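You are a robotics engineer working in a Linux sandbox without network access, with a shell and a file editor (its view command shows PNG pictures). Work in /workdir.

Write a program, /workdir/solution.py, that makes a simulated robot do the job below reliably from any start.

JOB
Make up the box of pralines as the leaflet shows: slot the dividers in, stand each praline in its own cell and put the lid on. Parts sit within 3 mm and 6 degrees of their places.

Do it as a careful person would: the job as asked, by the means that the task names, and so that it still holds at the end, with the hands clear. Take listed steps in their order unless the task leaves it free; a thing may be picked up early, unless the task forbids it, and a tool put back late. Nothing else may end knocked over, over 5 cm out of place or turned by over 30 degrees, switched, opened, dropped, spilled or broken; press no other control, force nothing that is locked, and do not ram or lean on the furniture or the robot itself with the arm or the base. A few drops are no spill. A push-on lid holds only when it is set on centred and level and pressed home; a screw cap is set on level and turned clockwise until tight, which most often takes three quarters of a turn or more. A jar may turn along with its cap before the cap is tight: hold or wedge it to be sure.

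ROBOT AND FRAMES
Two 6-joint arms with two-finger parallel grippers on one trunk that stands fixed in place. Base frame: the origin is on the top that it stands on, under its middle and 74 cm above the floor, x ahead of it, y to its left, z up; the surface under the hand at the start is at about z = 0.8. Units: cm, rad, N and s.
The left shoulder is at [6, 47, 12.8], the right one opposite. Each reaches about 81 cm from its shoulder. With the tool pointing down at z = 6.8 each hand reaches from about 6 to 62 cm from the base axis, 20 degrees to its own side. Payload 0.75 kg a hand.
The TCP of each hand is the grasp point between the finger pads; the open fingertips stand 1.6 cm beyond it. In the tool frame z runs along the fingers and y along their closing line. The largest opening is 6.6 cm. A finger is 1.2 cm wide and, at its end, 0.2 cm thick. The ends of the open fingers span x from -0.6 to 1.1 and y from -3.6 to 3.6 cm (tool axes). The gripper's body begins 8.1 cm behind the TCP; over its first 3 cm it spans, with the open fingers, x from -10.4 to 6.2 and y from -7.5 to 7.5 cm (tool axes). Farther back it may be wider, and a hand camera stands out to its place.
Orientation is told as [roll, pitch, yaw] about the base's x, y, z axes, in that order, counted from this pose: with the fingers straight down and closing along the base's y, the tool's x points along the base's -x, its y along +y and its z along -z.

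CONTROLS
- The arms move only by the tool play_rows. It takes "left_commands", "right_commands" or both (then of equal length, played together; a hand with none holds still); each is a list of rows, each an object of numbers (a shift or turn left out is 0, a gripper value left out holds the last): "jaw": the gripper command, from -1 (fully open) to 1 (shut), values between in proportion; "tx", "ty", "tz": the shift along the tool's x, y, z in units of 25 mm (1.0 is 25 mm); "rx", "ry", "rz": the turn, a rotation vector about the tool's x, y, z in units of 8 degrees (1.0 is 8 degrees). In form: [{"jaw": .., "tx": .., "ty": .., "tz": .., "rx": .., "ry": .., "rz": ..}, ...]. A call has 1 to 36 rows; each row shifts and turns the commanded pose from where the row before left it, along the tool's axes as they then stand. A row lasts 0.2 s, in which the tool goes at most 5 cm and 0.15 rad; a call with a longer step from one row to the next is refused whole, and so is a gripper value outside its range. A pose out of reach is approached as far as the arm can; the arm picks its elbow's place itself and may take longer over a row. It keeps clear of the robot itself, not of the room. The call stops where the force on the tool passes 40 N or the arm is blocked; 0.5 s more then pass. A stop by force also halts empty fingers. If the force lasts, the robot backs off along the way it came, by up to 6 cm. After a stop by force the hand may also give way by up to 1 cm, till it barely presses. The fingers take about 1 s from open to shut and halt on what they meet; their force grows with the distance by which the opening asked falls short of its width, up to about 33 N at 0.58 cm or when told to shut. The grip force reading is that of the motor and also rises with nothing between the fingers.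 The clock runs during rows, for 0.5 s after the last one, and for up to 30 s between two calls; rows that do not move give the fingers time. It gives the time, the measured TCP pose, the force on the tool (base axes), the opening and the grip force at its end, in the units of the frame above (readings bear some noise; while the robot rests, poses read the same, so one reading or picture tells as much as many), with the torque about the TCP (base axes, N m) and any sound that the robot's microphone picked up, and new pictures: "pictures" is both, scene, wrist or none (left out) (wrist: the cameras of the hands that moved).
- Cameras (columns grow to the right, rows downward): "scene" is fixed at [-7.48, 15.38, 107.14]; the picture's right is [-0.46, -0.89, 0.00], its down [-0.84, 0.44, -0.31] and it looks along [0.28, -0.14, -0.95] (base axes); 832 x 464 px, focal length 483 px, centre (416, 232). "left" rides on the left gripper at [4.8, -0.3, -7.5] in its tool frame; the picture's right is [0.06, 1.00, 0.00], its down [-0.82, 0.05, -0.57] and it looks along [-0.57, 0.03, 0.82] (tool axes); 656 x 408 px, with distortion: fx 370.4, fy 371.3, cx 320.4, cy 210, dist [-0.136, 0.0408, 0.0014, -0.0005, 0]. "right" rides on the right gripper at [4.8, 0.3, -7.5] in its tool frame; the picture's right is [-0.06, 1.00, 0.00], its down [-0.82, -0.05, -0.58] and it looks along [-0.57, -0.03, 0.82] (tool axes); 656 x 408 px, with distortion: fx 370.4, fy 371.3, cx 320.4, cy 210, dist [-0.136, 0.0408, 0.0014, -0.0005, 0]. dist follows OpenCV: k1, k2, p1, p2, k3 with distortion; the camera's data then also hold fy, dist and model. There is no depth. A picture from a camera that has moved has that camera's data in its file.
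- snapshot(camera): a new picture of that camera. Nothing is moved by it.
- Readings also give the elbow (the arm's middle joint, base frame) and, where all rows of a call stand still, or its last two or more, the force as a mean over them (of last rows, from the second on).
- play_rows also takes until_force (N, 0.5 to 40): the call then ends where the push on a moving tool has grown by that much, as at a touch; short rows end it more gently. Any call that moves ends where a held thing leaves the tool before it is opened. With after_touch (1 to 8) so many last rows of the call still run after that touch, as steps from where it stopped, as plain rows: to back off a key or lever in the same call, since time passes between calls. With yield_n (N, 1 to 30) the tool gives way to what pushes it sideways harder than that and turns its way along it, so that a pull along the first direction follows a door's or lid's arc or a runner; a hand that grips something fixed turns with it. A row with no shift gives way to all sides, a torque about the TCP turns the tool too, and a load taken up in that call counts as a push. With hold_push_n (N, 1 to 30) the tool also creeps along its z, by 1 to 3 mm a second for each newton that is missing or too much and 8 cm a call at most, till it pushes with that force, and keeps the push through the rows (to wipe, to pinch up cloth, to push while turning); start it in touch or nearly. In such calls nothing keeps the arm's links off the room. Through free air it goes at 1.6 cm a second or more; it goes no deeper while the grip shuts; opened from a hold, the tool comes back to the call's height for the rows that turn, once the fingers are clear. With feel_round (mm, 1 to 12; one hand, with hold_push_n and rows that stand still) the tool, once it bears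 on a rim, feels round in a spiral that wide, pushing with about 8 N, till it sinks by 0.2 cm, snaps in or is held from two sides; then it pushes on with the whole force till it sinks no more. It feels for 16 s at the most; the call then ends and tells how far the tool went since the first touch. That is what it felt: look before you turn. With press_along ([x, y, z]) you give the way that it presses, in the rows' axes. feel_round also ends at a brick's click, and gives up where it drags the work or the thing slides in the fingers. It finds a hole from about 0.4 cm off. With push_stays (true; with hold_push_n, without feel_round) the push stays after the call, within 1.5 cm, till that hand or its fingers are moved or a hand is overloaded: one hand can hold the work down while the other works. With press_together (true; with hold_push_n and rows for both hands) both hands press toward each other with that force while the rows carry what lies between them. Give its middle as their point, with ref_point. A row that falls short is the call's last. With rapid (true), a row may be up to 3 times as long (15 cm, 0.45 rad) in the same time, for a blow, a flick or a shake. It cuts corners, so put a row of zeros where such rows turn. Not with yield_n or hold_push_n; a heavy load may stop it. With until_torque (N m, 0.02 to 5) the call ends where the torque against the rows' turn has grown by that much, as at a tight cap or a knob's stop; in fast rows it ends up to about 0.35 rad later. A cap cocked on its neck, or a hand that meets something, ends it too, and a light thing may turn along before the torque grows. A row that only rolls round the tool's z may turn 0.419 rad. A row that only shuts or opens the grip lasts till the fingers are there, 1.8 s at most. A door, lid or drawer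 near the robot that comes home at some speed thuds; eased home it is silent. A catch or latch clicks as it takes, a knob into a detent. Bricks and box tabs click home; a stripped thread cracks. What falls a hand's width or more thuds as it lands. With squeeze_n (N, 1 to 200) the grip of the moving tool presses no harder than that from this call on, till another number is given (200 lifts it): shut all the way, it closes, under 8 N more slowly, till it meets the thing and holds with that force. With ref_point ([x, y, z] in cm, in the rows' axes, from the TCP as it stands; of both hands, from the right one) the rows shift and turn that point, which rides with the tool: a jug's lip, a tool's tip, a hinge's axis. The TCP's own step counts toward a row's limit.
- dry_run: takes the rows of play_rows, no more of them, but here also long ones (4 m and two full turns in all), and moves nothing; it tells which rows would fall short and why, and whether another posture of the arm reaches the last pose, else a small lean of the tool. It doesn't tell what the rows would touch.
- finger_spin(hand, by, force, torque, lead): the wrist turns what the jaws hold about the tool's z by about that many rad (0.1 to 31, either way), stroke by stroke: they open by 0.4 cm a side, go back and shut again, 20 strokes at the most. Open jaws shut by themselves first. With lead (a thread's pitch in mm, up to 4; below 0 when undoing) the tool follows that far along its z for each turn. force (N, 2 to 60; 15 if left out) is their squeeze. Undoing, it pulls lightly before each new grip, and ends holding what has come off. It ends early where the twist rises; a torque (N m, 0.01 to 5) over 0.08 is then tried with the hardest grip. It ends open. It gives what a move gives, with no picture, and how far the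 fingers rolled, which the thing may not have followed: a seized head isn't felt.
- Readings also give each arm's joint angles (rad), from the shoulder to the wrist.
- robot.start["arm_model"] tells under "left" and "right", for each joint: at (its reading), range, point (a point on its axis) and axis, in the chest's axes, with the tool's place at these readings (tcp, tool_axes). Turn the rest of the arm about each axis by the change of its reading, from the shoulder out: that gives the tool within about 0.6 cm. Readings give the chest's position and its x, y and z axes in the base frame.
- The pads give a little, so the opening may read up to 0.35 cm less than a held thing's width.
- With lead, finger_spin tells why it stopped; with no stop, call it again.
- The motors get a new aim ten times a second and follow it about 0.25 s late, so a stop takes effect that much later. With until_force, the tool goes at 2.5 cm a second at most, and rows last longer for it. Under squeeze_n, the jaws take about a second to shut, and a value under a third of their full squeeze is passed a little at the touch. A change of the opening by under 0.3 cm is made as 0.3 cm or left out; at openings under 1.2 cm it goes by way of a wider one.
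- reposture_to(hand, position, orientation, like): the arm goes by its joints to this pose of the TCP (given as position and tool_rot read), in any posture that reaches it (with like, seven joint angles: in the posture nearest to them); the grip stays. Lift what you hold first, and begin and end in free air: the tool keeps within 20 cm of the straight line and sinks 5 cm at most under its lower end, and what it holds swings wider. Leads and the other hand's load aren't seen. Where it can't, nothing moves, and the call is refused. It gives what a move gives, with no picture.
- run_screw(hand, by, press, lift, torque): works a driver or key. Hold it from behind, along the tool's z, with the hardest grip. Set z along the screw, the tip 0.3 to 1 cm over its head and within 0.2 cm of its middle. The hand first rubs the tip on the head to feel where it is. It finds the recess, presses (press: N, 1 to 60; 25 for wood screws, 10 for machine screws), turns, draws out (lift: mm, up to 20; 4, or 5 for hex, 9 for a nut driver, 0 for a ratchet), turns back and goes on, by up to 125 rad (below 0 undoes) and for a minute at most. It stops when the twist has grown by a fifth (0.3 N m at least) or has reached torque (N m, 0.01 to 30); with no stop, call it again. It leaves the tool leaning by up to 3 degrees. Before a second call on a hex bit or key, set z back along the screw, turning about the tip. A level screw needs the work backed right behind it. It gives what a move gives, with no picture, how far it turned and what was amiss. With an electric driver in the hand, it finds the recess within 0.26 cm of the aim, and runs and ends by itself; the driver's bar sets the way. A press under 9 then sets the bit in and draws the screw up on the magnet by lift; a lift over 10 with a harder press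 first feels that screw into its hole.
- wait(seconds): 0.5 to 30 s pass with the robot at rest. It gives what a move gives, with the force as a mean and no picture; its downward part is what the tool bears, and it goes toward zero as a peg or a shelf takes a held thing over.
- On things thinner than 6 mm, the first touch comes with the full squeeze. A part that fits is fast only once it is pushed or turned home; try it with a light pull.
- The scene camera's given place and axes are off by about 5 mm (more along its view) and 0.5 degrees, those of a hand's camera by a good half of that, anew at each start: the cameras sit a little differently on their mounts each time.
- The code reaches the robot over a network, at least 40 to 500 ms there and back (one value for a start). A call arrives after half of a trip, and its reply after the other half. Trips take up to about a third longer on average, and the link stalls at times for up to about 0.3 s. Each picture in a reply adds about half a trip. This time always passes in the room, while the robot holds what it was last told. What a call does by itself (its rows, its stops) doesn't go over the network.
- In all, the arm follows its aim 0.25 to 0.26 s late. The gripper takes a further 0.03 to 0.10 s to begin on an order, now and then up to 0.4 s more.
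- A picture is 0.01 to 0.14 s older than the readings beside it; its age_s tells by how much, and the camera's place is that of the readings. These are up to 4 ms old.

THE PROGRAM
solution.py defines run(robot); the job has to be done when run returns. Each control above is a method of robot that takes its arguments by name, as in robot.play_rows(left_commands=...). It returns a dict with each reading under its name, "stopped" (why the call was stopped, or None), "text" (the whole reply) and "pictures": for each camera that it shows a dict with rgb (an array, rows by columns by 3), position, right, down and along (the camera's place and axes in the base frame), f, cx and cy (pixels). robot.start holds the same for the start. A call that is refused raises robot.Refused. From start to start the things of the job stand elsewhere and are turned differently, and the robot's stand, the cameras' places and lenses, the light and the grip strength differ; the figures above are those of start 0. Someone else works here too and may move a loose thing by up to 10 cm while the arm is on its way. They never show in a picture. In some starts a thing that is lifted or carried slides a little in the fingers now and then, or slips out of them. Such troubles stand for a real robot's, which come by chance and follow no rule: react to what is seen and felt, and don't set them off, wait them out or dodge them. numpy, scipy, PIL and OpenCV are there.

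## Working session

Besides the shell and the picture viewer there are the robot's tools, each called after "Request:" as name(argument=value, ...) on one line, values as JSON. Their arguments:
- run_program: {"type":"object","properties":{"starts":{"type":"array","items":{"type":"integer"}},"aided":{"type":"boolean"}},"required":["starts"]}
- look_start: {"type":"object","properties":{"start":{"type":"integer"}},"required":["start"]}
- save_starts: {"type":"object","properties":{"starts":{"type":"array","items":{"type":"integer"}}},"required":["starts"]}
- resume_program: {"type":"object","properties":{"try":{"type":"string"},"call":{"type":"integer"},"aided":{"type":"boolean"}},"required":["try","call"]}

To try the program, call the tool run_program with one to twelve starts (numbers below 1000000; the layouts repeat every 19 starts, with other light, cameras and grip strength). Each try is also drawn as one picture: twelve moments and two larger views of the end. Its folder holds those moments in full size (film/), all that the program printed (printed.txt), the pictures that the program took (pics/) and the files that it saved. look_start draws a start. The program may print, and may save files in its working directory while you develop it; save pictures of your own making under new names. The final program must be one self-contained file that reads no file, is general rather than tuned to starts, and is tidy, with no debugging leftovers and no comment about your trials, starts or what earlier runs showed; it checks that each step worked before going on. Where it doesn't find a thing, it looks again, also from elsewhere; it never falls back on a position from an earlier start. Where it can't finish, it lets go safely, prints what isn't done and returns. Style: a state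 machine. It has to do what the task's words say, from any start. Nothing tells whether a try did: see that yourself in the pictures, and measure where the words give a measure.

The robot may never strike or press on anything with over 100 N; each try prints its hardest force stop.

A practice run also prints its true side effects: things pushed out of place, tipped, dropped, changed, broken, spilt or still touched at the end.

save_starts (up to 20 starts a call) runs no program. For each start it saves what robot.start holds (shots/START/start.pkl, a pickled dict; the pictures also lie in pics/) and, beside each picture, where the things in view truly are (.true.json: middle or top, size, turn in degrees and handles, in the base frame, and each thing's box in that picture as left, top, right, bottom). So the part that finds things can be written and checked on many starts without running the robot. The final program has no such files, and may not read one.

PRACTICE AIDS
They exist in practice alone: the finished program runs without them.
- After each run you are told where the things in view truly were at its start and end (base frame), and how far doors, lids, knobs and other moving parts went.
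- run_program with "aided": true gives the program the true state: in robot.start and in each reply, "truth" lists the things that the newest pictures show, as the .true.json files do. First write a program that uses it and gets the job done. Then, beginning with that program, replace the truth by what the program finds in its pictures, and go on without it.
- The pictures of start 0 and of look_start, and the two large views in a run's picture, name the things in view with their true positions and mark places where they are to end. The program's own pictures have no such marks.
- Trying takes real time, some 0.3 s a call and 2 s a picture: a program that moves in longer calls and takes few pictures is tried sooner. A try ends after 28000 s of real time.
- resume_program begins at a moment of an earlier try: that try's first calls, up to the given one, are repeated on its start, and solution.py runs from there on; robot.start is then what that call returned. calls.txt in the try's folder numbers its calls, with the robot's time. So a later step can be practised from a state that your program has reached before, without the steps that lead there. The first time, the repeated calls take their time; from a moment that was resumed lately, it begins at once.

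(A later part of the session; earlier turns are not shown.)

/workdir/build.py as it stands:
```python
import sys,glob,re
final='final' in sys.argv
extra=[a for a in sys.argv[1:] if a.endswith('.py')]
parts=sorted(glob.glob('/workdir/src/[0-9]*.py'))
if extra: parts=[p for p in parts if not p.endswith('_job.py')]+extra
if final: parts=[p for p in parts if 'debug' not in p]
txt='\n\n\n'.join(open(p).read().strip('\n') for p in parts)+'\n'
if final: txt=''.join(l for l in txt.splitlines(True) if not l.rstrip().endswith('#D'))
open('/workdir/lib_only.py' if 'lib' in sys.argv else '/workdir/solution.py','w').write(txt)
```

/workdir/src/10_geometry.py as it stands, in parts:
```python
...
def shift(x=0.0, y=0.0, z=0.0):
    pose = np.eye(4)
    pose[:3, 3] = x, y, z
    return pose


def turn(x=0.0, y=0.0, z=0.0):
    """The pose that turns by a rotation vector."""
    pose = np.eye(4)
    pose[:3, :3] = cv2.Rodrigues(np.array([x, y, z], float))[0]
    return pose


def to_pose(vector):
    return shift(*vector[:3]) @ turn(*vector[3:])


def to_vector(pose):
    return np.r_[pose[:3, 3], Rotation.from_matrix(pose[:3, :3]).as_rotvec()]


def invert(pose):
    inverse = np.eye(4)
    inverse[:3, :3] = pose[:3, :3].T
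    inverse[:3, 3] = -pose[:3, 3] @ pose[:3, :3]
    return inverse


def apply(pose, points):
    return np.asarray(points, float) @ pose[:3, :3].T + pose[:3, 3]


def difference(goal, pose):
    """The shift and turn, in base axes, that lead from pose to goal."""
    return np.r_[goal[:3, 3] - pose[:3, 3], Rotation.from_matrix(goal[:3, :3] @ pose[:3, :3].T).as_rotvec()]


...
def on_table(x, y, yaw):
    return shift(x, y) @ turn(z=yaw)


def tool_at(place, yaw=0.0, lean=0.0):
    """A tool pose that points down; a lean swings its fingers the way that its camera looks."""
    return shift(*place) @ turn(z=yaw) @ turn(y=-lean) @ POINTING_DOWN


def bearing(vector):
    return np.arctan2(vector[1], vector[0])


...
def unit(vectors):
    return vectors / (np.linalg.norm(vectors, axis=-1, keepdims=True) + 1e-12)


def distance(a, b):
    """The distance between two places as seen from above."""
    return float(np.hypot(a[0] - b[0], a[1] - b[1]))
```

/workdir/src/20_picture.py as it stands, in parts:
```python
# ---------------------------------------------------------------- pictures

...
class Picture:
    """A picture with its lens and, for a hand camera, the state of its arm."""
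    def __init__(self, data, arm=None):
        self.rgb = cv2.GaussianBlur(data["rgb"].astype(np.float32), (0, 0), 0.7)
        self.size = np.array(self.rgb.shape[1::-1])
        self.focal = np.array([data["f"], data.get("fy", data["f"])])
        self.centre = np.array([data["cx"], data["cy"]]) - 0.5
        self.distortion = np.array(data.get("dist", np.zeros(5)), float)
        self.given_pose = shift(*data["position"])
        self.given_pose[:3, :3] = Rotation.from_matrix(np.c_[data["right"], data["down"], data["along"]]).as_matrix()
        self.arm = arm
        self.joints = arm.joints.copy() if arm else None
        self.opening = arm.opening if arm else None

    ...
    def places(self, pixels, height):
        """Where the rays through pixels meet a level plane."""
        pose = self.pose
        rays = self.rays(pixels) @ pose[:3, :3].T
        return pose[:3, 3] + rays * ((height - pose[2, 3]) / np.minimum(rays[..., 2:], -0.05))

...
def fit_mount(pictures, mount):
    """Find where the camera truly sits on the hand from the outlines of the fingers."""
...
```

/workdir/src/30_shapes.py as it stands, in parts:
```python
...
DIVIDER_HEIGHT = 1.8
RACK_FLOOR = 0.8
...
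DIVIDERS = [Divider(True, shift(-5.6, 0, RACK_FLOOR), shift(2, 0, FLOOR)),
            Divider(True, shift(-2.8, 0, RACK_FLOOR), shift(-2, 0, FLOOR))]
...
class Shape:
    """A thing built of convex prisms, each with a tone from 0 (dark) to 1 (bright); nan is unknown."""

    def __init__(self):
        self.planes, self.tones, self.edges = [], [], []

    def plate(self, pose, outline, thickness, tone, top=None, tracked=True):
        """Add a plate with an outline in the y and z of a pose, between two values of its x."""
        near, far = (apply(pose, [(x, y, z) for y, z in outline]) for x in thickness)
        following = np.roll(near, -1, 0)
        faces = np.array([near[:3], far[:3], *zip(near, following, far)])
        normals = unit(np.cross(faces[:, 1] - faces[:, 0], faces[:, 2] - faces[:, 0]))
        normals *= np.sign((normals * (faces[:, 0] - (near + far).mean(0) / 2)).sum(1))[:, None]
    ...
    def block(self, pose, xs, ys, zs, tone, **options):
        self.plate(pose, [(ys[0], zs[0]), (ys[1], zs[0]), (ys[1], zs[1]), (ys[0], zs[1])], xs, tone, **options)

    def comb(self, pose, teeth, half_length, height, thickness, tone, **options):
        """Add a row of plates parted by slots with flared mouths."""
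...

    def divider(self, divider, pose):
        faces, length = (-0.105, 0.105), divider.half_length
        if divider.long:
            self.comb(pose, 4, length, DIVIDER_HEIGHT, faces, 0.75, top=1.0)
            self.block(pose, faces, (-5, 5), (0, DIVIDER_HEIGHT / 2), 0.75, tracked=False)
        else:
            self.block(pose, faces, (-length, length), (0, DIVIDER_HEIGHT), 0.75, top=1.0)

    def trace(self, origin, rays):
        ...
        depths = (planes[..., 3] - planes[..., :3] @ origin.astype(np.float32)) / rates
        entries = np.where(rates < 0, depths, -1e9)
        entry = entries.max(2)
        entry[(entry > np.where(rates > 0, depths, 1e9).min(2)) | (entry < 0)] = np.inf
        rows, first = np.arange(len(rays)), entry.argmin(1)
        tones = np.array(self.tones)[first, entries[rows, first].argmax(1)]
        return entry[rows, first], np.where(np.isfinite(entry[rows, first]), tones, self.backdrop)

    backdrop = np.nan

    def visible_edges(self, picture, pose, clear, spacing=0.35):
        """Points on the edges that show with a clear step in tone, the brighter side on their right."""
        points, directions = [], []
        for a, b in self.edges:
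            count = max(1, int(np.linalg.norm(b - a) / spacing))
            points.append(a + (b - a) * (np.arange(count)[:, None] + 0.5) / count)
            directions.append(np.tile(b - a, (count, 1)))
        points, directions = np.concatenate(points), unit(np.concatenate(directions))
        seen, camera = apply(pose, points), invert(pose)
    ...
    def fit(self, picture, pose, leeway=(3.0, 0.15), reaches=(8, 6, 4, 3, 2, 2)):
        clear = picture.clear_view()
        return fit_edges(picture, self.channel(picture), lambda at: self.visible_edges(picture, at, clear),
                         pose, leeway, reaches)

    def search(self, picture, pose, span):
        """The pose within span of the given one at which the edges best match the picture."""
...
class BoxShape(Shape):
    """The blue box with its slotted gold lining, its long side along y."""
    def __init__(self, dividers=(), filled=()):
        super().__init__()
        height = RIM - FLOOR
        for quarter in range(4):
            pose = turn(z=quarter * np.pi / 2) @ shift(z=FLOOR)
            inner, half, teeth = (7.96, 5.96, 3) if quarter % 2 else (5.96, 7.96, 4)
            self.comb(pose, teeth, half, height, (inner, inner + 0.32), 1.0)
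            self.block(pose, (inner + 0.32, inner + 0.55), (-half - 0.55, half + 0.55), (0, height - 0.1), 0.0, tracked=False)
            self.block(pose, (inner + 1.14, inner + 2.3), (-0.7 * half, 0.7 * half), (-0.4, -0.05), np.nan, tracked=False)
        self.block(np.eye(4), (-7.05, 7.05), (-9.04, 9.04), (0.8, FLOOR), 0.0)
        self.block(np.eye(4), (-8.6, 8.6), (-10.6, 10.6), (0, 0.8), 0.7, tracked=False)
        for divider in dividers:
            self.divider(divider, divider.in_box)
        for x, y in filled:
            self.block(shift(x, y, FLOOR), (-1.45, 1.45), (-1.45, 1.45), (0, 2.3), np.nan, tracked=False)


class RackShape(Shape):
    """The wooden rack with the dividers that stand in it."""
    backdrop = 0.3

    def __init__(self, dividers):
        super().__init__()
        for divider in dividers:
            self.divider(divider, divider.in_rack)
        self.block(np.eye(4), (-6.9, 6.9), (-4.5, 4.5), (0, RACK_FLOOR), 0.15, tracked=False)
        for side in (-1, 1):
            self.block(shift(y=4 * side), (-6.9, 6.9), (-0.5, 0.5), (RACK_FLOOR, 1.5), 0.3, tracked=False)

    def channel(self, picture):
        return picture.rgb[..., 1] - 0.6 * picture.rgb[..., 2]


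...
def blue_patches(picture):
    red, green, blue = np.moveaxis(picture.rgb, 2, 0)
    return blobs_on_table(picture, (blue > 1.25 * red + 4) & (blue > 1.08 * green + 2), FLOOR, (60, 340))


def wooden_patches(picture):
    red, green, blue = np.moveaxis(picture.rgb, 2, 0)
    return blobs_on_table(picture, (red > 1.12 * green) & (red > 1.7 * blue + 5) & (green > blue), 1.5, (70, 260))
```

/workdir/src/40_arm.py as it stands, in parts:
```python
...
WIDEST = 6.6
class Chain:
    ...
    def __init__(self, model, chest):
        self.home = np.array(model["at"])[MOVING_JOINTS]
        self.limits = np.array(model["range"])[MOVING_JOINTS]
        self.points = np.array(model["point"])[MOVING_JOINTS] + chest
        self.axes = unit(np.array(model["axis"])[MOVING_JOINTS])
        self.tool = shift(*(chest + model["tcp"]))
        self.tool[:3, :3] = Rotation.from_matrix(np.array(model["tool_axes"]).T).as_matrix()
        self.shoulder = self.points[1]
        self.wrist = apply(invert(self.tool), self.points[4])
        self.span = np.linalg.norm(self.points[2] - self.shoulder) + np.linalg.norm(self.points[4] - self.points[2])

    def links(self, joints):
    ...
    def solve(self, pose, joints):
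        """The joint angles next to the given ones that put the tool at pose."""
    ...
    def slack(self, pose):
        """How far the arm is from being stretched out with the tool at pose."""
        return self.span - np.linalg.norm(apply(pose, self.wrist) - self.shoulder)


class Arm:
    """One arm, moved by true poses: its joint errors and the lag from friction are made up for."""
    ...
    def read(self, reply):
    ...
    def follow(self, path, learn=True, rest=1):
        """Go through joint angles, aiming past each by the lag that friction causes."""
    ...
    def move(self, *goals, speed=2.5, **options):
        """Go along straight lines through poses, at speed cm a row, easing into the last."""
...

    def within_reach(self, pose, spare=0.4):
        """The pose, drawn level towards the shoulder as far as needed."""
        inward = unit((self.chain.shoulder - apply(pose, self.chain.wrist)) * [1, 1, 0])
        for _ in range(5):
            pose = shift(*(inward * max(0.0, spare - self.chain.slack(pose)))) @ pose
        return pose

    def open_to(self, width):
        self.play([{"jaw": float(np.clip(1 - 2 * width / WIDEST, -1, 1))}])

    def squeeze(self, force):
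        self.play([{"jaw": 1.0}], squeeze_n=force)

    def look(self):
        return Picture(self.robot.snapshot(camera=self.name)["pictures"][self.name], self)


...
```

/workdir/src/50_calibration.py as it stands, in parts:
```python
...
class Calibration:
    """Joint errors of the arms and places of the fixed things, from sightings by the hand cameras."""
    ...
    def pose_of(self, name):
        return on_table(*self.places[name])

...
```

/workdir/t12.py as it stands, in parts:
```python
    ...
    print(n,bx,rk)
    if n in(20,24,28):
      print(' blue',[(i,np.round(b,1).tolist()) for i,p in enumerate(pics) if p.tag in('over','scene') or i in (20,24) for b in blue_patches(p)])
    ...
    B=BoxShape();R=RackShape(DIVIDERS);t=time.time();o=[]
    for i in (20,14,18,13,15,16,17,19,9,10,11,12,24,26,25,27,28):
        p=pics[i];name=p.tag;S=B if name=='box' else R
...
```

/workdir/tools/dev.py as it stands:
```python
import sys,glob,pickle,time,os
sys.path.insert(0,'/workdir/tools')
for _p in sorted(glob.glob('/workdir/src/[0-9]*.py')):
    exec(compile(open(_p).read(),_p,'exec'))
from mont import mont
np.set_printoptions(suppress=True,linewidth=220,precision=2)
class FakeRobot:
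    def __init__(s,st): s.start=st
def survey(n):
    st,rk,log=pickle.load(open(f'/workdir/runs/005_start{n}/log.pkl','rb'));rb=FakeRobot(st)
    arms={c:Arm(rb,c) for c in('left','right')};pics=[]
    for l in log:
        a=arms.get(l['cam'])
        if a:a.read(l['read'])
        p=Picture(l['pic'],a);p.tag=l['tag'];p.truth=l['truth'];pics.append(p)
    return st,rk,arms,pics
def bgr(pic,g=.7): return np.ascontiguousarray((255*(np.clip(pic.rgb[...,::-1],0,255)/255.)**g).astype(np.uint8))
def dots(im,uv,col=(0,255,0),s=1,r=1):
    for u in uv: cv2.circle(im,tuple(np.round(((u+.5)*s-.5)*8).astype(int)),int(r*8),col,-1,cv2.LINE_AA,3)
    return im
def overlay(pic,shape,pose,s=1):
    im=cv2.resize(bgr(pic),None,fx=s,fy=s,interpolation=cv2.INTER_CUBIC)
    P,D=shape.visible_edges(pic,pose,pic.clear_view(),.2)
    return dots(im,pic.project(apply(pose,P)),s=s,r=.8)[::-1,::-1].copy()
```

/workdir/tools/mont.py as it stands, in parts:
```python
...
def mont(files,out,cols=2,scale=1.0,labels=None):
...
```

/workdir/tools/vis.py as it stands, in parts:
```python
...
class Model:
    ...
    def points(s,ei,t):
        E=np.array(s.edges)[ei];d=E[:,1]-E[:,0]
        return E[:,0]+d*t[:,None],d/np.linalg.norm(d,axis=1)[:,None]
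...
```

View /workdir/v/a.png

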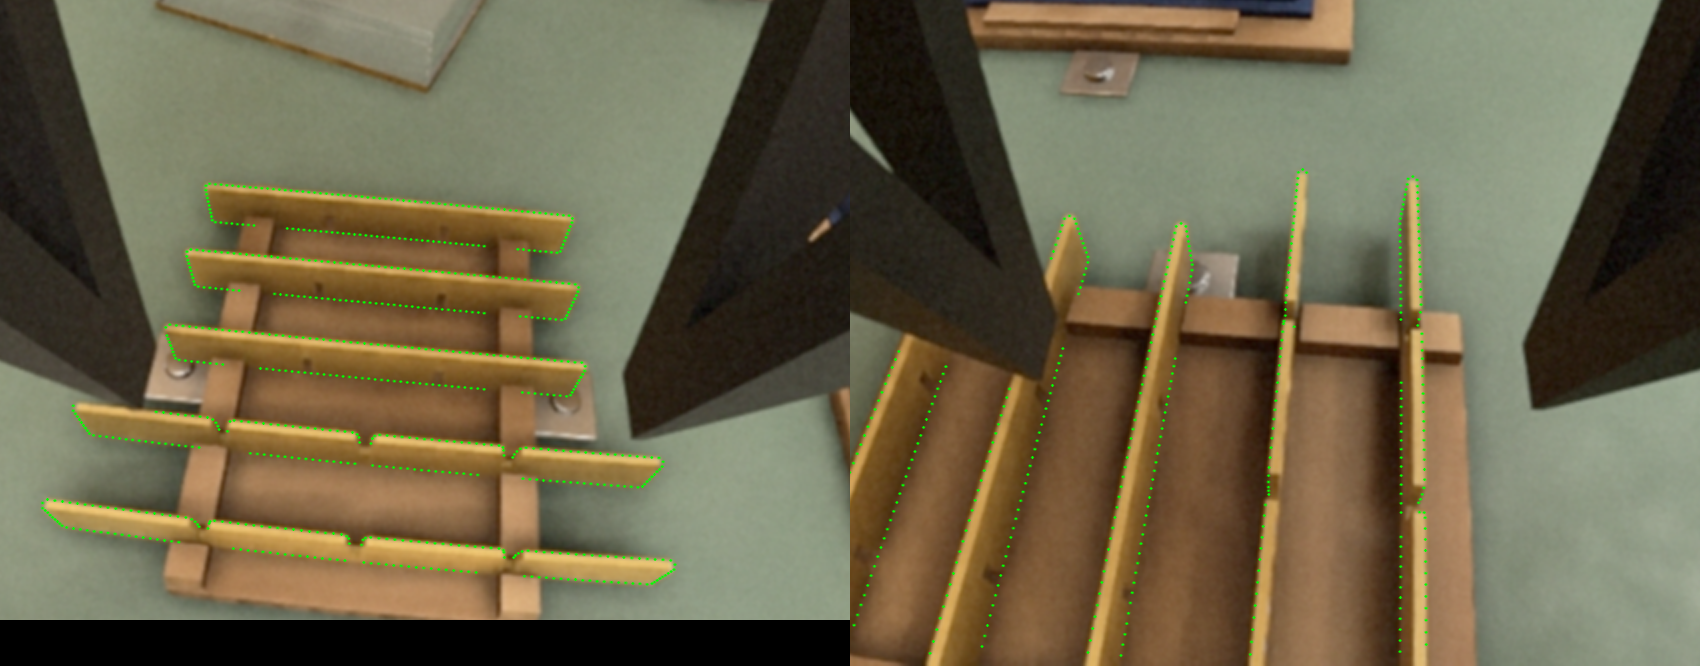

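View /workdir/v/b.png

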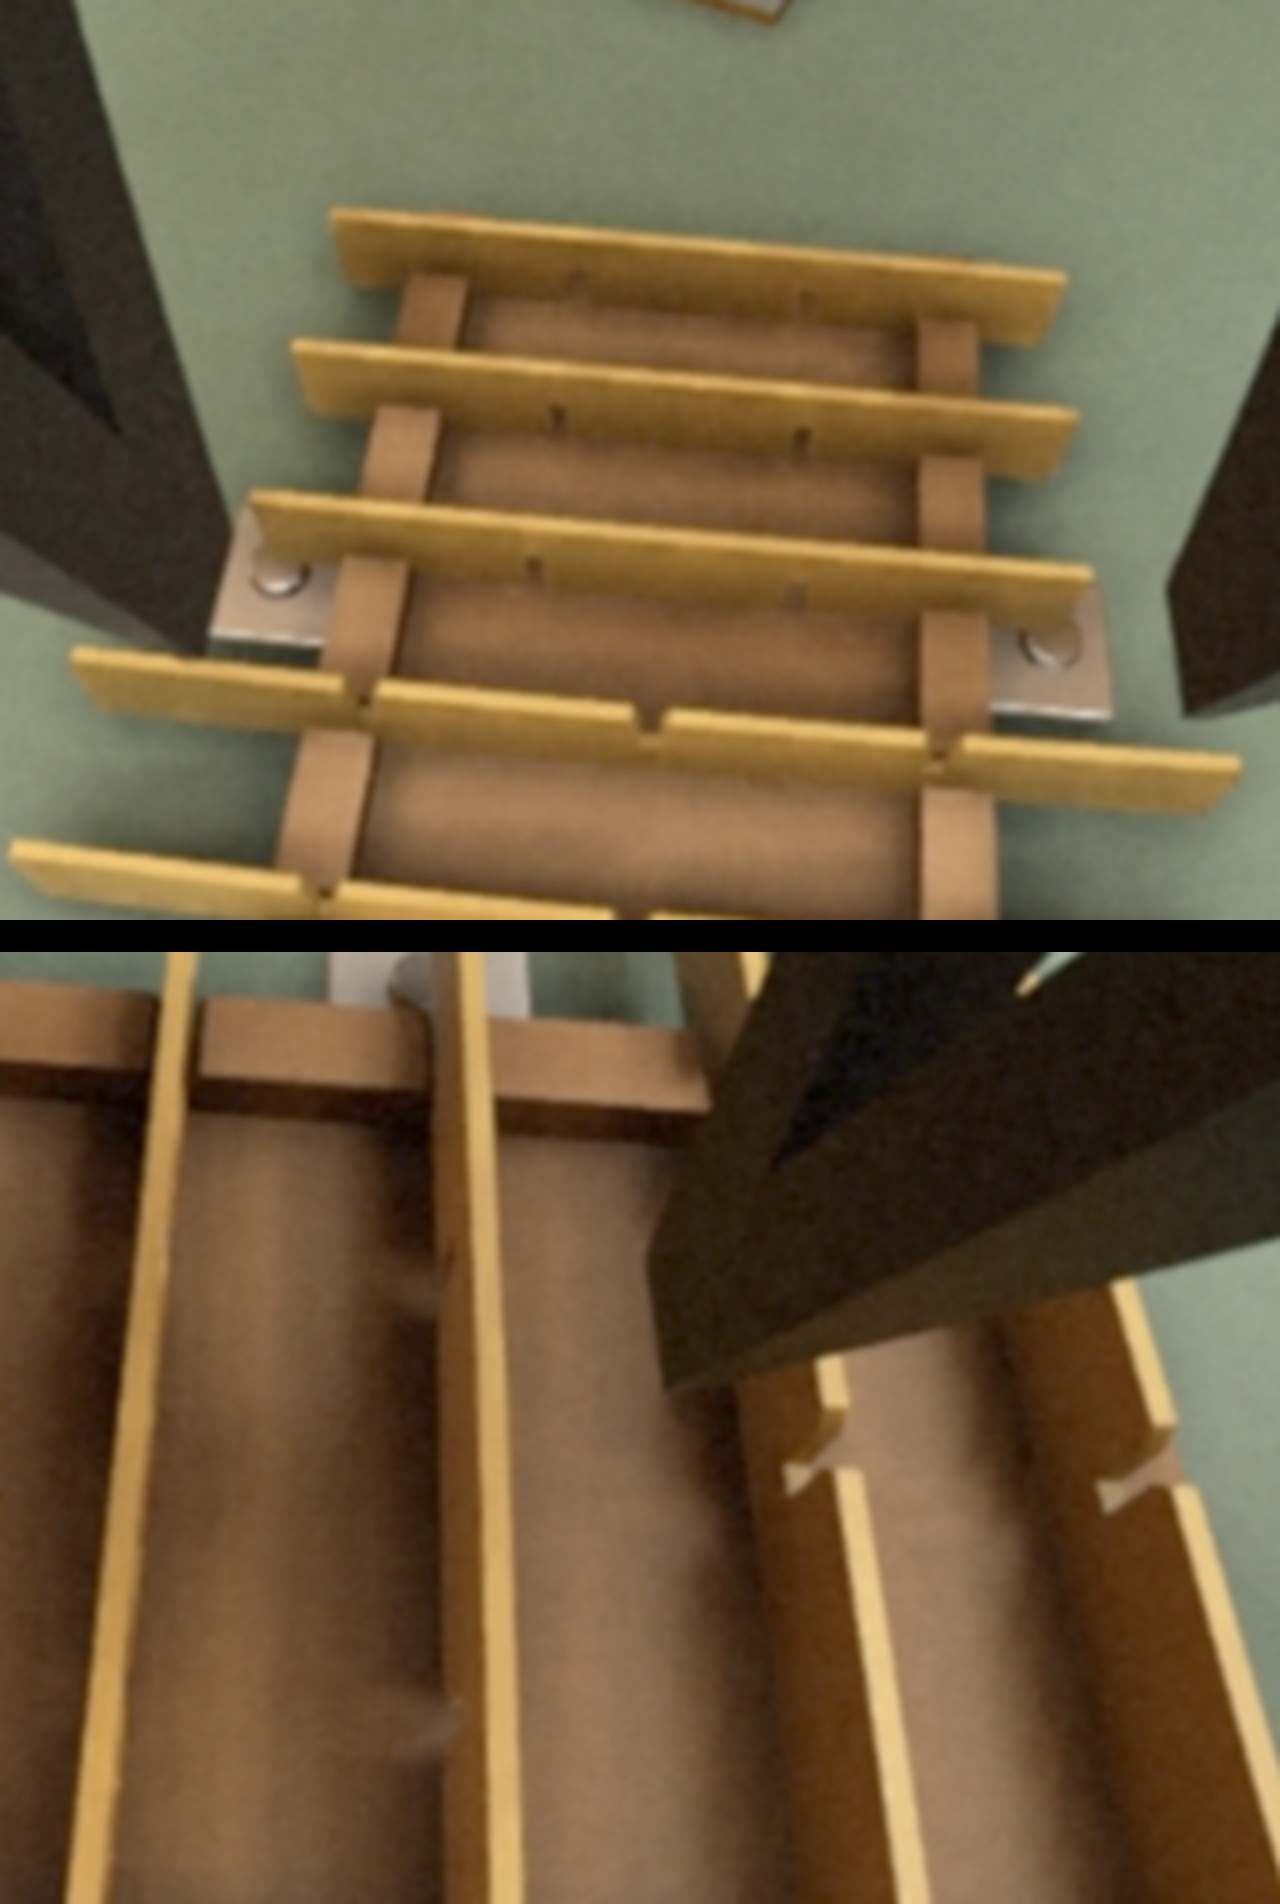

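```bash
cd /workdir; ls runs/005_start20/pics | head -8; df -h . | tail -1; python3 - <<'E'
p='src/30_shapes.py';s=open(p).read()
s=s.replace('''    def divider(self, divider, pose):
        faces, length = (-0.105, 0.105), divider.half_length
        if divider.long:
            self.comb(pose, 4, length, DIVIDER_HEIGHT, faces, 0.75, top=1.0)
            self.block(pose, faces, (-5, 5), (0, DIVIDER_HEIGHT / 2), 0.75, tracked=False)
        else:
            self.block(pose, faces, (-length, length), (0, DIVIDER_HEIGHT), 0.75, top=1.0)
''','''    def divider(self, divider, pose, tone):
        faces, length = (-0.105, 0.105), divider.half_length
        if divider.long:
            self.comb(pose, 4, length, DIVIDER_HEIGHT, faces, tone, top=1.0)
            self.block(pose, faces, (-5, 5), (0, DIVIDER_HEIGHT / 2), tone, tracked=False)
        else:
            self.block(pose, faces, (-length, length), (0, DIVIDER_HEIGHT), tone, top=1.0)
''').replace('self.divider(divider, divider.in_box)','self.divider(divider, divider.in_box, 0.8)').replace('self.divider(divider, divider.in_rack)','self.divider(divider, divider.in_rack, 0.55)')
s=s.replace('backdrop = 0.3','backdrop = 0.0').replace('(0, RACK_FLOOR), 0.15,','(0, RACK_FLOOR), 0.3,').replace('(RACK_FLOOR, 1.5), 0.3,','(RACK_FLOOR, 1.5), 0.4,').replace('return picture.rgb[..., 1] - 0.6 * picture.rgb[..., 2]','return picture.rgb @ np.float32([0.3, 1.0, -0.8])')
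s=s.replace('''    backdrop = np.nan

''','').replace('''nan is unknown."""

''','''nan is unknown."""
    backdrop = np.nan

''')
open(p,'w').write(s)
p='src/40_arm.py';s=open(p).read()
s=s.replace('''        self.span = np.linalg.norm(self.points[2] - self.shoulder) + np.linalg.norm(self.points[4] - self.points[2])
''','''        self.upper_arm, self.forearm = np.linalg.norm(np.diff(self.points[[1, 2, 4]], axis=0), axis=1)
''').replace('''        return self.span - np.linalg.norm(apply(pose, self.wrist) - self.shoulder)
''','''        return self.upper_arm + self.forearm - np.linalg.norm(apply(pose, self.wrist) - self.shoulder)

    def reaches(self, pose, spare=0.8):
        """Whether a pose is well within the joints' ranges and away from a straight wrist."""
        wrist = apply(pose, self.wrist) - self.shoulder
        length, outward = np.linalg.norm(wrist), unit(wrist * [1, 1, 0])
        if length > self.upper_arm + self.forearm - spare or wrist @ outward < 10:
            return False
        pitch = np.arcsin(wrist[2] / length) - np.arccos(
            (length ** 2 + self.forearm ** 2 - self.upper_arm ** 2) / (2 * length * self.forearm))
        forearm = np.cos(pitch) * outward + np.sin(pitch) * UP
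        bend_axis = np.cross(forearm, pose[:3, 2])
        return (0.3 < np.arccos(forearm @ pose[:3, 2]) < 2.08 and bend_axis @ np.cross(UP, outward) > 0.15
                and unit(bend_axis) @ pose[:3, 1] > -0.9)

    def to_polar(self, pose):
        """A pose as radius, bearing and height about the shoulder, with the tool's lean and twist."""
        place = pose[:3, 3] - self.shoulder * [1, 1, 0]
        facing = turn(z=-bearing(place)) @ pose
        axis = np.cross(-UP, facing[:3, 2])
        lean = unit(axis) * np.arccos(np.clip(-facing[2, 2], -1, 1))
        twist = bearing(-(turn(*-lean) @ facing)[:3, 0])
        return np.array([np.hypot(*place[:2]), bearing(place), place[2], lean[0], lean[1], twist])

    def from_polar(self, polar):
        radius, angle, height, lean_x, lean_y, twist = polar
        return (on_table(*self.shoulder[:2], angle) @ shift(radius, 0, height) @ turn(lean_x, lean_y)
                @ turn(z=twist) @ POINTING_DOWN)
''').replace('''    def within_reach(''','''    def travel(self, goal, height, speed=3.5, **options):
        """Swing round the shoulder to a pose, no lower on the way than height."""
        start, end = (self.chain.to_polar(pose) for pose in (self.pose, goal))
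        corners = [start.copy(), end.copy()]
        for corner in corners:
            corner[2] = max(corner[2], height)
        count = int(np.ceil(np.abs((corners[1] - corners[0]) / [3, 0.06, 3, 0.08, 0.08, 0.1]).max() * 3.5 / speed))
        poses = [self.chain.from_polar(polar) for polar in np.linspace(*corners, count + 1)]
        self.move(*poses[start[2] >= height:len(poses) - (end[2] >= height)], goal, speed=speed * 1.3, **options)

    def settle(self, goal, tolerance=0.05, tries=5):
        """Close in on a pose; give how far off it stays as seen from above."""
        for _ in range(tries):
            error = difference(goal, self.pose)
            note("  settle", error * np.repeat([10, 57.3], 3), (self.chain.solve(goal, self.joints + self.joint_errors) - self.joints - self.joint_errors) * 1000)  #D
            if np.abs(error * [1, 1, 0.4, 4, 4, 8]).max() < tolerance:
                break
            self.follow([self.chain.solve(goal, self.joints + self.joint_errors) - self.joint_errors])
        return distance(goal[:3, 3], self.pose[:3, 3])

    def viewpoint(self, target, gap, twist=0.0, lean=0.0):
        """A pose from which the camera looks at a place, twisted and leant from looking outward."""
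        pose = tool_at((0, 0, 0), bearing(target - self.chain.shoulder) + twist, lean)
        camera = pose @ self.mount
        return self.within_reach(shift(*(target - camera[:3, 3] - gap * camera[:3, 2])) @ pose, 1.5)

    def within_reach(''').replace('''        return Picture(self.robot.snapshot(camera=self.name)["pictures"][self.name], self)
''','''        picture = Picture(self.robot.snapshot(camera=self.name)["pictures"][self.name], self)
        record(picture)  #D
        return picture
''').replace("self.move(*poses[start[2] >= height:len(poses) - (end[2] >= height)]","self.move(*poses[int(start[2] >= height):len(poses) - int(end[2] >= height)]")
open(p,'w').write(s)
p='src/20_picture.py';s=open(p).read()
s=s.replace('''        self.arm = arm
''','''        self.arm = arm
        self.data = data  #D
''')
open(p,'w').write(s)
E
cat > src/15_debug.py <<'E'
import pickle, time
np.set_printoptions(suppress=True, linewidth=200, precision=2)
LOG = []
STATE = dict(tag="", truth=None, extra={})
def note(*a):
    print(*[round(x, 2) if isinstance(x, float) else x for x in a], flush=True)
def record(picture):
    a = picture.arm
    picture.index = len(LOG)
    LOG.append(dict(tag=STATE["tag"], cam=a.name if a else "scene", data={k: v for k, v in picture.data.items() if k != "rgb"},
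                    sum=int(picture.data["rgb"].sum()), joints=picture.joints, opening=picture.opening, truth=STATE["truth"],
                    errors=a.joint_errors.copy() if a else None, mount=a.mount.copy() if a else None, extra=dict(STATE["extra"])))
class Spy:
    def __init__(s, robot):
        s.robot = robot; s.start = robot.start; s.Refused = robot.Refused; s.calls = 0; s.clock = 0
    def __getattr__(s, name):
        def call(**k):
            r = getattr(s.robot, name)(**k); s.calls += 1
            if r.get("truth"): STATE["truth"] = r["truth"]
            s.clock = r.get("clock", s.clock)
            return r
        return call
    def save(s):
        pickle.dump(({k: v for k, v in s.start.items() if k != "pictures"}, LOG), open("log.pkl", "wb"))
E
cat >> tools/dev.py <<'E'
def load(run):
    """pictures of a run, lazily"""
    d=glob.glob(f'/workdir/runs/{run}')[0];st,log=pickle.load(open(d+'/log.pkl','rb'));rb=FakeRobot(st)
    files=sorted(glob.glob(d+'/pics/*.png'),key=lambda f:int(os.path.basename(f).split('_')[0]));files=[f for f in files if not os.path.basename(f).startswith('000')]
    import copy
    arms={c:Arm(rb,c) for c in('left','right')}
    def get(i,final=False):
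        l=log[i];rgb=cv2.imread(files[i])[...,::-1].copy();assert int(rgb.sum())==l['sum'],(files[i],len(files),len(log))
        a=None
        if l['cam']!='scene':
            a=copy.copy(arms[l['cam']]);m=[x for x in log if x['cam']==l['cam']][-1] if final else l
            a.joints=l['joints'];a.opening=l['opening'];a.joint_errors=m['errors'];a.mount=m['mount']
        p=Picture(dict(l['data'],rgb=rgb),a);p.tag=l['tag'];p.truth=l['truth'];p.extra=l['extra'];return p
    return st,log,get
def show(run,idx,cols=3,scale=.8,out='/workdir/v/a.png',box=None,g=.8):
    st,log,get=load(run);ims=[]
    for i in idx:
        p=get(i);im=bgr(p,g);im=im[::-1,::-1] if p.arm else im
        if box: im=im[box[1]:box[3],box[0]:box[2]]
        ims.append(np.ascontiguousarray(im))
    mont(ims,out,cols=cols,scale=scale,labels=[f"{i} {log[i]['tag']}" for i in idx])
E
cat > exp1.py <<'E'
def sight(cal, arm, name, shape, span=0):
    p = arm.look(); g = invert(p.pose) @ cal.pose_of(name)
    if span: g = shape.search(p, g, span)
    f = shape.fit(p, g); ok = f.share > .7 and f.agreeing > 60
    note(name, arm.name, p.index, f.share, f.agreeing, difference(p.pose @ f.pose, cal.pose_of(name)) * np.repeat([10, 57.3], 3))
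    if ok: cal.add(name, p, f)
    return ok
def local(cal, arm, name, shape):
    p = arm.look(); f = shape.fit(p, invert(p.pose) @ cal.pose_of(name), (0.15, 0.006), (6, 4, 3, 2))
    L = p.pose @ f.pose
    note('local', name, p.index, f.share, f.agreeing, difference(arm.pose, L @ invert(cal.pose_of(name)) @ arm.pose) * np.repeat([10, 57.3], 3))
    return L
def run(robot):
    robot = Spy(robot)
    try: work(robot)
    finally: robot.save(); note('calls', robot.calls, 'clock', robot.clock)
def work(robot):
    L, R = Arm(robot, 'left'), Arm(robot, 'right'); cal = Calibration([L, R]); pics = []
    for a in (R, L):
        a.travel(tool_at((33, 42 * a.side, 26), 0, .1), 22)
        note(a.name, 'lag', (a.joints - a.command) * 1000)
        p1 = a.look(); a.open_to(1.4); p2 = a.look(); a.open_to(WIDEST)
        a.mount = fit_mount([p1, p2], a.mount); pics.append(p1)
    sc = Picture(robot.snapshot(camera='scene')['pictures']['scene']); record(sc); pics.append(sc)
    b = max((b for p in pics for b in blue_patches(p)), key=lambda b: b[3]); note('blue', b)
    cal.places['box'] = np.array(b[:3]); B = BoxShape()
    for a in (R, L):
        for k, (gap, tw, ln) in enumerate(((32, 0, -.1), (27, -.6, 0), (25, .7, 0), (24, 0, .3))):
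            a.travel(a.viewpoint(np.r_[cal.places['box'][:2], 2], gap, tw, ln), 8)
            sight(cal, a, 'box', B, (3.5, 1.5, 0, 0)[k])
        if a is R: a.travel(tool_at((30, -40, 20), 0, 0), 12)
    b = min((b for p in pics for b in wooden_patches(p) if distance(b, cal.places['box']) > 15), key=lambda b: distance(b, cal.places['box'])); note('wood', b)
    cal.places['rack'] = np.r_[b[:2], 0]; K = RackShape(DIVIDERS)
    for k, (gap, tw, ln) in enumerate(((28, 0, -.1), (22, -.9, 0))):
        L.travel(L.viewpoint(np.r_[cal.places['rack'][:2], 2], gap, tw, ln), 8); sight(cal, L, 'rack', K, (3, 0)[k])
    note(cal.places)
    for k, d in enumerate(DIVIDERS):
        K = RackShape(DIVIDERS[k:]); B = BoxShape(DIVIDERS[:k]); STATE['tag'] = f'div{k}'
        for lean in np.radians([0, 8, 16, 24, 30]):
            grip = shift(0, -1.0 if d.long else 0, DIVIDER_HEIGHT - .95) @ tool_at((0, 0, 0), -np.pi / 2, lean) @ shift(-0.22, 0, -1.55)
            if L.chain.reaches(shift(z=2.6) @ cal.pose_of('box') @ d.in_box @ grip): break
        note('divider', k, 'lean', lean)
        L.open_to(1.7)
        L.travel(shift(z=1.8) @ cal.pose_of('rack') @ d.in_rack @ grip, 8)
        rack = local(cal, L, 'rack', K)
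        L.move(rack @ d.in_rack @ grip, speed=1); L.settle(rack @ d.in_rack @ grip, .08, 3)
        rack = local(cal, L, 'rack', K)
        L.squeeze(200); note('grip', L.opening, L.grip_force)
        rack = local(cal, L, 'rack', K)
        e = to_vector(invert(rack @ d.in_rack) @ L.pose @ invert(grip)); note('grip err', e * np.repeat([10, 57.3], 3))
        grip = to_pose(e * [0, 1, 1, 1, 0, 0]) @ grip
        STATE['extra'] = dict(grip=grip, k=k)
        L.move(shift(z=3) @ L.pose, speed=1)
        L.travel(shift(z=3.5) @ cal.pose_of('box') @ d.in_box @ grip, 9)
        seat = cal.pose_of('box') @ d.in_box
        side = -seat[:3, 0] * np.sign(seat[1, 0]) if not d.long else None
        if k == 0: R.travel(R.viewpoint(seat[:3, 3] + [0, -4, 2], 27, -.5, .25), 10)
        L.move(shift(z=2.3) @ seat @ grip, speed=.6)
        box = local(cal, L, 'box', B)
        L.settle(shift(z=2.3) @ box @ d.in_box @ grip)
        box = local(cal, L, 'box', B)
        def rep(t): note(t, to_vector(invert(box @ d.in_box) @ L.pose @ invert(grip)) * np.repeat([10, 57.3], 3), L.reply['left_wrist_force'])
        rep('HOVER'); R.look()
        L.move(shift(z=1.1) @ box @ d.in_box @ grip, speed=.3, learn=False); rep('HALF')
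        L.move(shift(z=-.2) @ box @ d.in_box @ grip, speed=.3, learn=False); rep('DOWN')
        box = local(cal, L, 'box', B); rep('DOWN'); R.look()
        L.open_to(1.3); L.move(shift(z=4) @ L.pose, speed=1, learn=False)
    L.open_to(WIDEST); L.travel(L.viewpoint(np.r_[cal.places['box'][:2], 2], 25, 0, 0), 8); L.look()
E
sed -i 's/for i in (20,14,18,13,15,16,17,19,9,10,11,12,24,26,25,27,28)/for i in (20,14,18,9,10,11,12)/; s/if n in(20,24,28)/if 0/' t12.py; python3 t12.py | grep 20:; python3 build.py exp1.py
```

```text
000_left.json
000_left.png
000_right.json
000_right.png
000_scene.json
000_scene.png
002_right.json
002_right.png
/dev/vda        252G  2.4G   79G   3% /
  20:0.98/360/11.9 14:0.92/233/2.2 18:0.93/253/2.3 [ 0.65 -0.7  -0.  ] 9:0.94/441/11.6 [ 0.63 -0.63 -0.  ] 10:0.96/259/1.5 11:0.90/237/0.2 12:0.89/348/0.8
  20:0.97/372/9.8 14:0.95/248/1.7 18:0.92/253/1.2 [ 0.12 -0.47  0.01] 9:0.93/438/11.7 [ 0.05 -0.39  0.01] 10:0.90/239/0.8 11:0.91/225/0.6 12:0.89/342/0.9
  20:0.89/243/12.6 14:0.93/325/1.2 18:0.92/237/0.6 [-0.57 -0.19 -0.01] 9:0.93/443/11.6 [-0.55 -0.19 -0.01] 10:0.91/237/1.2 11:0.91/235/1.3 12:0.91/388/1.3
  20:0.98/289/14.1 14:0.93/323/1.4 18:0.80/253/1.7 [-0.56 -0.28 -0.01] 9:0.89/437/9.8 [-0.66 -0.14 -0.01] 10:0.92/260/1.3 11:0.88/239/1.1 12:0.89/380/0.9
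  20:0.96/236/17.2 14:0.96/328/1.2 18:0.90/251/1.5 [-0.53 -0.14 -0.02] 9:0.91/447/7.3 [-0.53 -0.15 -0.02] 10:0.93/276/1.9 11:0.92/249/1.2 12:0.88/370/0.9
  20:0.95/335/17.6 14:0.96/251/4.9 18:0.95/264/1.8 [ 0.67  0.03 -0.  ] 9:0.87/432/4.8 [ 0.81 -0.17 -0.01] 10:0.88/246/1.7 11:0.91/234/1.1 12:0.86/340/1.5
  20:0.91/325/14.6 14:0.95/280/1.8 18:0.92/253/0.6 [ 0.32 -0.12 -0.  ] 9:0.91/459/6.4 [ 0.36 -0.19 -0.  ] 10:0.91/245/0.9 11:0.90/233/1.0 12:0.89/362/1.1
  20:0.96/357/14.7 14:0.93/242/1.3 18:0.90/249/1.9 [ 0.35 -0.12 -0.01] 9:0.92/454/6.1 [ 0.36 -0.12 -0.  ] 10:0.89/224/1.2 11:0.88/220/0.7 12:0.90/359/0.8
```

Request:
run_program(starts=[2])

```text
start 2: the program crashed; ended at 162 s after 111 calls; force stops 0; side effects: none; picture: runs/006_start2/film.png
truly, at the start (base frame, cm): long divider middle [20.9, 36.0, 1.7], turned -90.0 degrees; long divider middle [23.7, 36.0, 1.7], turned -90.0 degrees; short divider middle [26.5, 36.0, 1.7], turned -90.0 degrees; short divider middle [29.3, 36.0, 1.7], turned -90.0 degrees; short divider middle [32.1, 36.0, 1.7], turned -90.0 degrees; dark praline middle [49.1, 1.4, 1.2], turned -140.0 degrees; dark praline middle [42.7, -35.0, 1.2], turned 162.0 degrees; dark praline middle [43.4, -9.4, 1.2], turned 29.0 degrees; dark praline middle [35.5, -26.6, 2.6], turned 141.0 degrees; cherry praline middle [35.4, -14.7, 2.7], turned 142.0 degrees; cherry praline middle [19.2, -9.7, 1.3], turned -171.0 degrees; cherry praline middle [12.3, -5.3, 1.3], turned 55.0 degrees; cherry praline middle [12.5, -17.6, 1.3], turned -17.0 degrees; pistachio praline middle [32.0, -6.8, 2.6], turned 147.0 degrees; pistachio praline middle [18.9, -21.5, 1.2], turned 102.0 degrees; layered praline middle [43.9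, -2.4, 1.2], turned 8.0 degrees
truly, at the end (base frame, cm): long divider middle [33.2, 9.8, 3.0], turned -90.0 degrees; long divider middle [28.7, 10.6, 3.1], turned -90.0 degrees; short divider middle [26.4, 36.0, 1.7], turned -90.0 degrees; short divider middle [29.3, 36.0, 1.7], turned -90.0 degrees; dark praline middle [49.1, 1.4, 1.2], turned -140.0 degrees; dark praline middle [42.7, -35.0, 1.2], turned 162.0 degrees; dark praline middle [43.4, -9.4, 1.2], turned 29.0 degrees; dark praline middle [35.5, -26.6, 2.6], turned 141.0 degrees; cherry praline middle [35.4, -14.7, 2.7], turned 142.0 degrees; cherry praline middle [19.2, -9.7, 1.3], turned -171.0 degrees; cherry praline middle [12.3, -5.3, 1.3], turned 55.0 degrees; cherry praline middle [12.5, -17.6, 1.3], turned -17.0 degrees; pistachio praline middle [32.0, -6.8, 2.6], turned 147.0 degrees; pistachio praline middle [18.9, -21.5, 1.2], turned 102.0 degrees; layered praline middle [43.9, -2.4, 1.2], turned 8.0 degrees; layered praline middle [31.9, -37.8, 1.2], turned 93.0 degrees
0.56 -1.29  0.2 ] [  3.65  35.87   4.85  -3.47 -65.13   9.37]
  settle [ 6.62 -4.16 -9.41 -0.56 -1.29  0.26] [  3.64  35.91   4.8   -3.44 -65.06  10.34]
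local rack 32 0.76 79 [ 1.27  0.08 -2.92  0.08  0.07 -0.34]
grip 0.0 26.0
local rack 33 0.77 57 [-0.37  0.12 -0.8   0.1   0.08 -0.15]
grip err [-8.38  6.46  7.52  1.01  1.14  0.26]
local box 34 0.58 118 [ 0.1   0.67  0.11 -0.19  0.04  0.94]
  settle [  3.71 -13.25 -26.41  -2.69  -1.92   0.4 ] [   9.38   32.26   36.33   -3.19 -126.45   15.33]
  settle [  3.71 -13.25 -26.41  -2.69  -1.92   0.4 ] [   9.38   32.26   36.33   -3.19 -126.45   15.33]
  settle [  3.71 -13.25 -26.41  -2.69  -1.92   0.4 ] [   9.38   32.26   36.33   -3.19 -126.45   15.33]
  settle [  3.71 -13.25 -26.41  -2.69  -1.92   0.45] [   9.35   32.31   36.24   -3.13 -126.35   16.29]
  settle [  3.71 -13.25 -26.41  -2.69  -1.92   0.45] [   9.35   32.31   36.24   -3.13 -126.35   16.29]
local box 35 0.55 112 [ 0.05  0.69  0.06 -0.2   0.    0.9 ]
HOVER [14.83  4.9  49.24  1.9  -2.66 -0.5 ] [-0.2, -0.7, -0.1]
HALF [14.42  2.26 42.5   1.35 -2.08 -0.57] [2.8, -3.8, 4.3]
DOWN [13.79  2.14 31.92  1.21 -2.11 -0.41] [0.5, 1.7, 2.6]
local box 37 0.56 109 [-0.19  0.67  0.13 -0.24  0.02  1.02]
DOWN [13.76  2.4  31.99  1.23 -2.06 -0.29] [0.5, 1.7, 2.6]
calls 110 clock 162.2
Traceback (most recent call last):
  File "solution.py", line 751, in run
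    try: work(robot)
         ~~~~^^^^^^^
  File "solution.py", line 803, in work
    L.open_to(1.3); L.move(shift(z=4) @ L.pose, speed=1, learn=False)
                    ~~~~~~^^^^^^^^^^^^^^^^^^^^^^^^^^^^^^^^^^^^^^^^^^^
  File "solution.py", line 639, in move
    self.follow(path, **options)
    ~~~~~~~~~~~^^^^^^^^^^^^^^^^^
  File "solution.py", line 620, in follow
    self.play(rows + [{}] * rest)
    ~~~~~~~~~^^^^^^^^^^^^^^^^^^^^
  File "solution.py", line 593, in play
    reply = self.robot.play_rows(**{f"{self.name}_commands": rows[first:first + 36]}, **options)
  File "solution.py", line 112, in call
    r = getattr(s.robot, name)(**k); s.calls += 1
Refused: row 1 steps farther than a row can; nothing moved
```

```bash
cd /workdir; head -50 runs/006_start2/printed.txt; head -12 runs/006_start2/calls.txt | cut -c1-250
```

```text
right lag [-6.52 16.28 -0.02  2.54  1.1  -3.31]
left lag [ 4.43 17.97 -4.86 -0.22  4.9   8.46]
blue (31.2210636138916, 11.702019691467285, np.float64(-0.006518619400186942), 133.32841458289795)
box right 5 0.94 252 [  7.86 -10.46   4.7    0.27  -2.9   -0.06]
box right 6 0.95 185 [-1.05 -0.64  0.12 -0.11  0.02  0.04]
box right 7 0.88 245 [ 0.32 -0.62 -1.01  0.03 -0.41 -0.05]
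box right 8 0.88 150 [ 0.34  0.7   0.52 -0.01 -0.11 -0.04]
box left 9 0.69 150 [17.06 -3.81  9.47 -3.21 -3.42 -3.37]
box left 10 0.98 268 [11.17  3.39 -5.8   3.11 -3.99 -3.17]
box left 11 0.98 236 [ 2.99 -0.93 -1.61  0.41 -0.   -0.14]
box left 12 0.96 162 [-0.31  2.01 -0.91  0.32 -0.42  0.17]
wood (26.366436004638672, 37.62849426269531, np.float64(-0.015521169149090852), 168.3317830982469)
rack left 13 0.93 442 [ -4.95 -19.95  -2.84  -0.32  -0.16   0.08]
rack left 14 0.92 404 [-0.11 -0.29  0.01 -0.22 -0.29  0.18]
{'box': array([30.84,  9.92,  0.01]), 'rack': array([26.04, 35.6 ,  0.  ])}
divider 0 lean 0.0
local rack 15 0.98 140 [-0.27 -2.1   0.35 -0.08  0.1  -0.32]
  settle [-0.04  0.62 -0.97 -0.12  0.03 -0.04] [-4.36  0.84  3.61  2.59 -5.45 -6.8 ]
local rack 16 0.87 94 [-0.56 -2.13  0.28 -0.13  0.13 -0.34]
grip 0.07 32.9
local rack 17 0.91 88 [-0.15 -1.98 -0.59 -0.15 -0.25 -0.38]
grip err [ 0.12 -0.09 -0.97 -0.06 -0.45  0.01]
local box 18 0.87 76 [-1.14  0.23 -0.55 -0.04  0.06 -0.06]
  settle [ 0.99 -0.31  1.35 -0.03 -0.21 -0.04] [-0.17 -0.73 -3.61 -2.95  1.73  0.2 ]
  settle [ 0.96 -0.89  0.76 -0.37 -0.33 -0.  ] [-0.15 -2.38  1.23 -1.12 -7.49  0.23]
  settle [ 0.54 -0.16  2.95  0.08 -0.09 -0.07] [ 0.15 -2.24 -6.84 -2.25  9.26 -0.28]
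  settle [ 0.82 -0.69  1.24 -0.21 -0.33 -0.14] [ 0.56 -2.27 -0.64 -2.91 -3.39 -0.75]
  settle [-0.12 -1.27  1.05 -0.48 -0.04  0.06] [-0.03 -2.89  1.05  4.54 -5.47 -0.67]
local box 19 0.86 74 [-1.25  0.32 -0.63 -0.08  0.08 -0.06]
HOVER [-0.44  0.58 21.96  0.28  0.06  0.01] [0.7, -0.9, -1.1]
HALF [ 1.25 -1.69 14.07 -0.62 -0.2   0.13] [2.8, -4.8, 6.9]
DOWN [ 1.6  -1.7  10.09 -0.9  -0.51  0.1 ] [-6.2, 7.5, 21.2]
local box 21 0.89 68 [-1.74  0.48 -0.34 -0.08  0.18  0.12]
DOWN [ 1.05 -1.53 10.39 -0.89 -0.41  0.28] [-6.2, 7.5, 21.2]
divider 1 lean 0.0
local rack 23 0.99 135 [-0.33 -1.99 -0.09 -0.07  0.09 -0.29]
  settle [-0.91  1.32 -0.21  0.2   0.21  0.16] [-1.8  -1.06  1.95 -0.99  4.16  1.71]
  settle [-0.14  0.15 -0.75  0.15  0.32  0.12] [-1.21  5.67 -2.06  1.49  2.45 -0.15]
local rack 24 0.9 98 [-0.55 -1.9  -0.25 -0.11  0.17 -0.26]
grip 0.07 33.3
local rack 25 0.99 103 [-0.7  -1.8  -0.03 -0.13  0.24 -0.46]
grip err [ 0.07  0.12  0.97 -0.27 -0.16 -0.07]
local box 26 0.67 87 [-1.39  0.77 -0.15 -0.01  0.17  0.19]
  settle [  0.82  -0.59 -11.93  -0.16  -0.13   0.08] [ -0.71  16.08  17.21  -0.47 -36.84   0.82]
  settle [ 2.44 -3.23 -4.9  -0.65 -0.55 -0.05] [  0.08   9.84   1.86  -2.59 -26.34   0.22]
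  settle [ 2.86 -3.69 -2.64 -0.94 -0.76  0.  ] [  0.11   4.9    1.59  -3.29 -27.4    1.43]
  settle [ 2.97 -3.89 -2.64 -0.94 -0.76 -0.  ] [  0.13   5.58   0.47  -3.28 -26.97   1.4 ]
  settle [ 2.93 -5.14 -1.77 -1.28 -0.64  0.06] [ -0.59   5.13  -2.02   2.07 -28.09  -0.27]
local box 27 0.71 85 [-1.51  0.82 -0.12 -0.01  0.16  0.18]
HOVER [ 0.93 -1.34 32.02  0.18  0.05  0.04] [-5.4, 8.8, -0.2]
1 0.8 s reposture_to
2 4.5 s play_rows
3 4.6 s snapshot
4 6.3 s play_rows
5 6.5 s snapshot
6 8.0 s play_rows
7 9.1 s reposture_to
8 13.0 s play_rows
9 13.1 s snapshot
10 14.7 s play_rows
11 14.8 s snapshot
12 16.4 s play_rows
```

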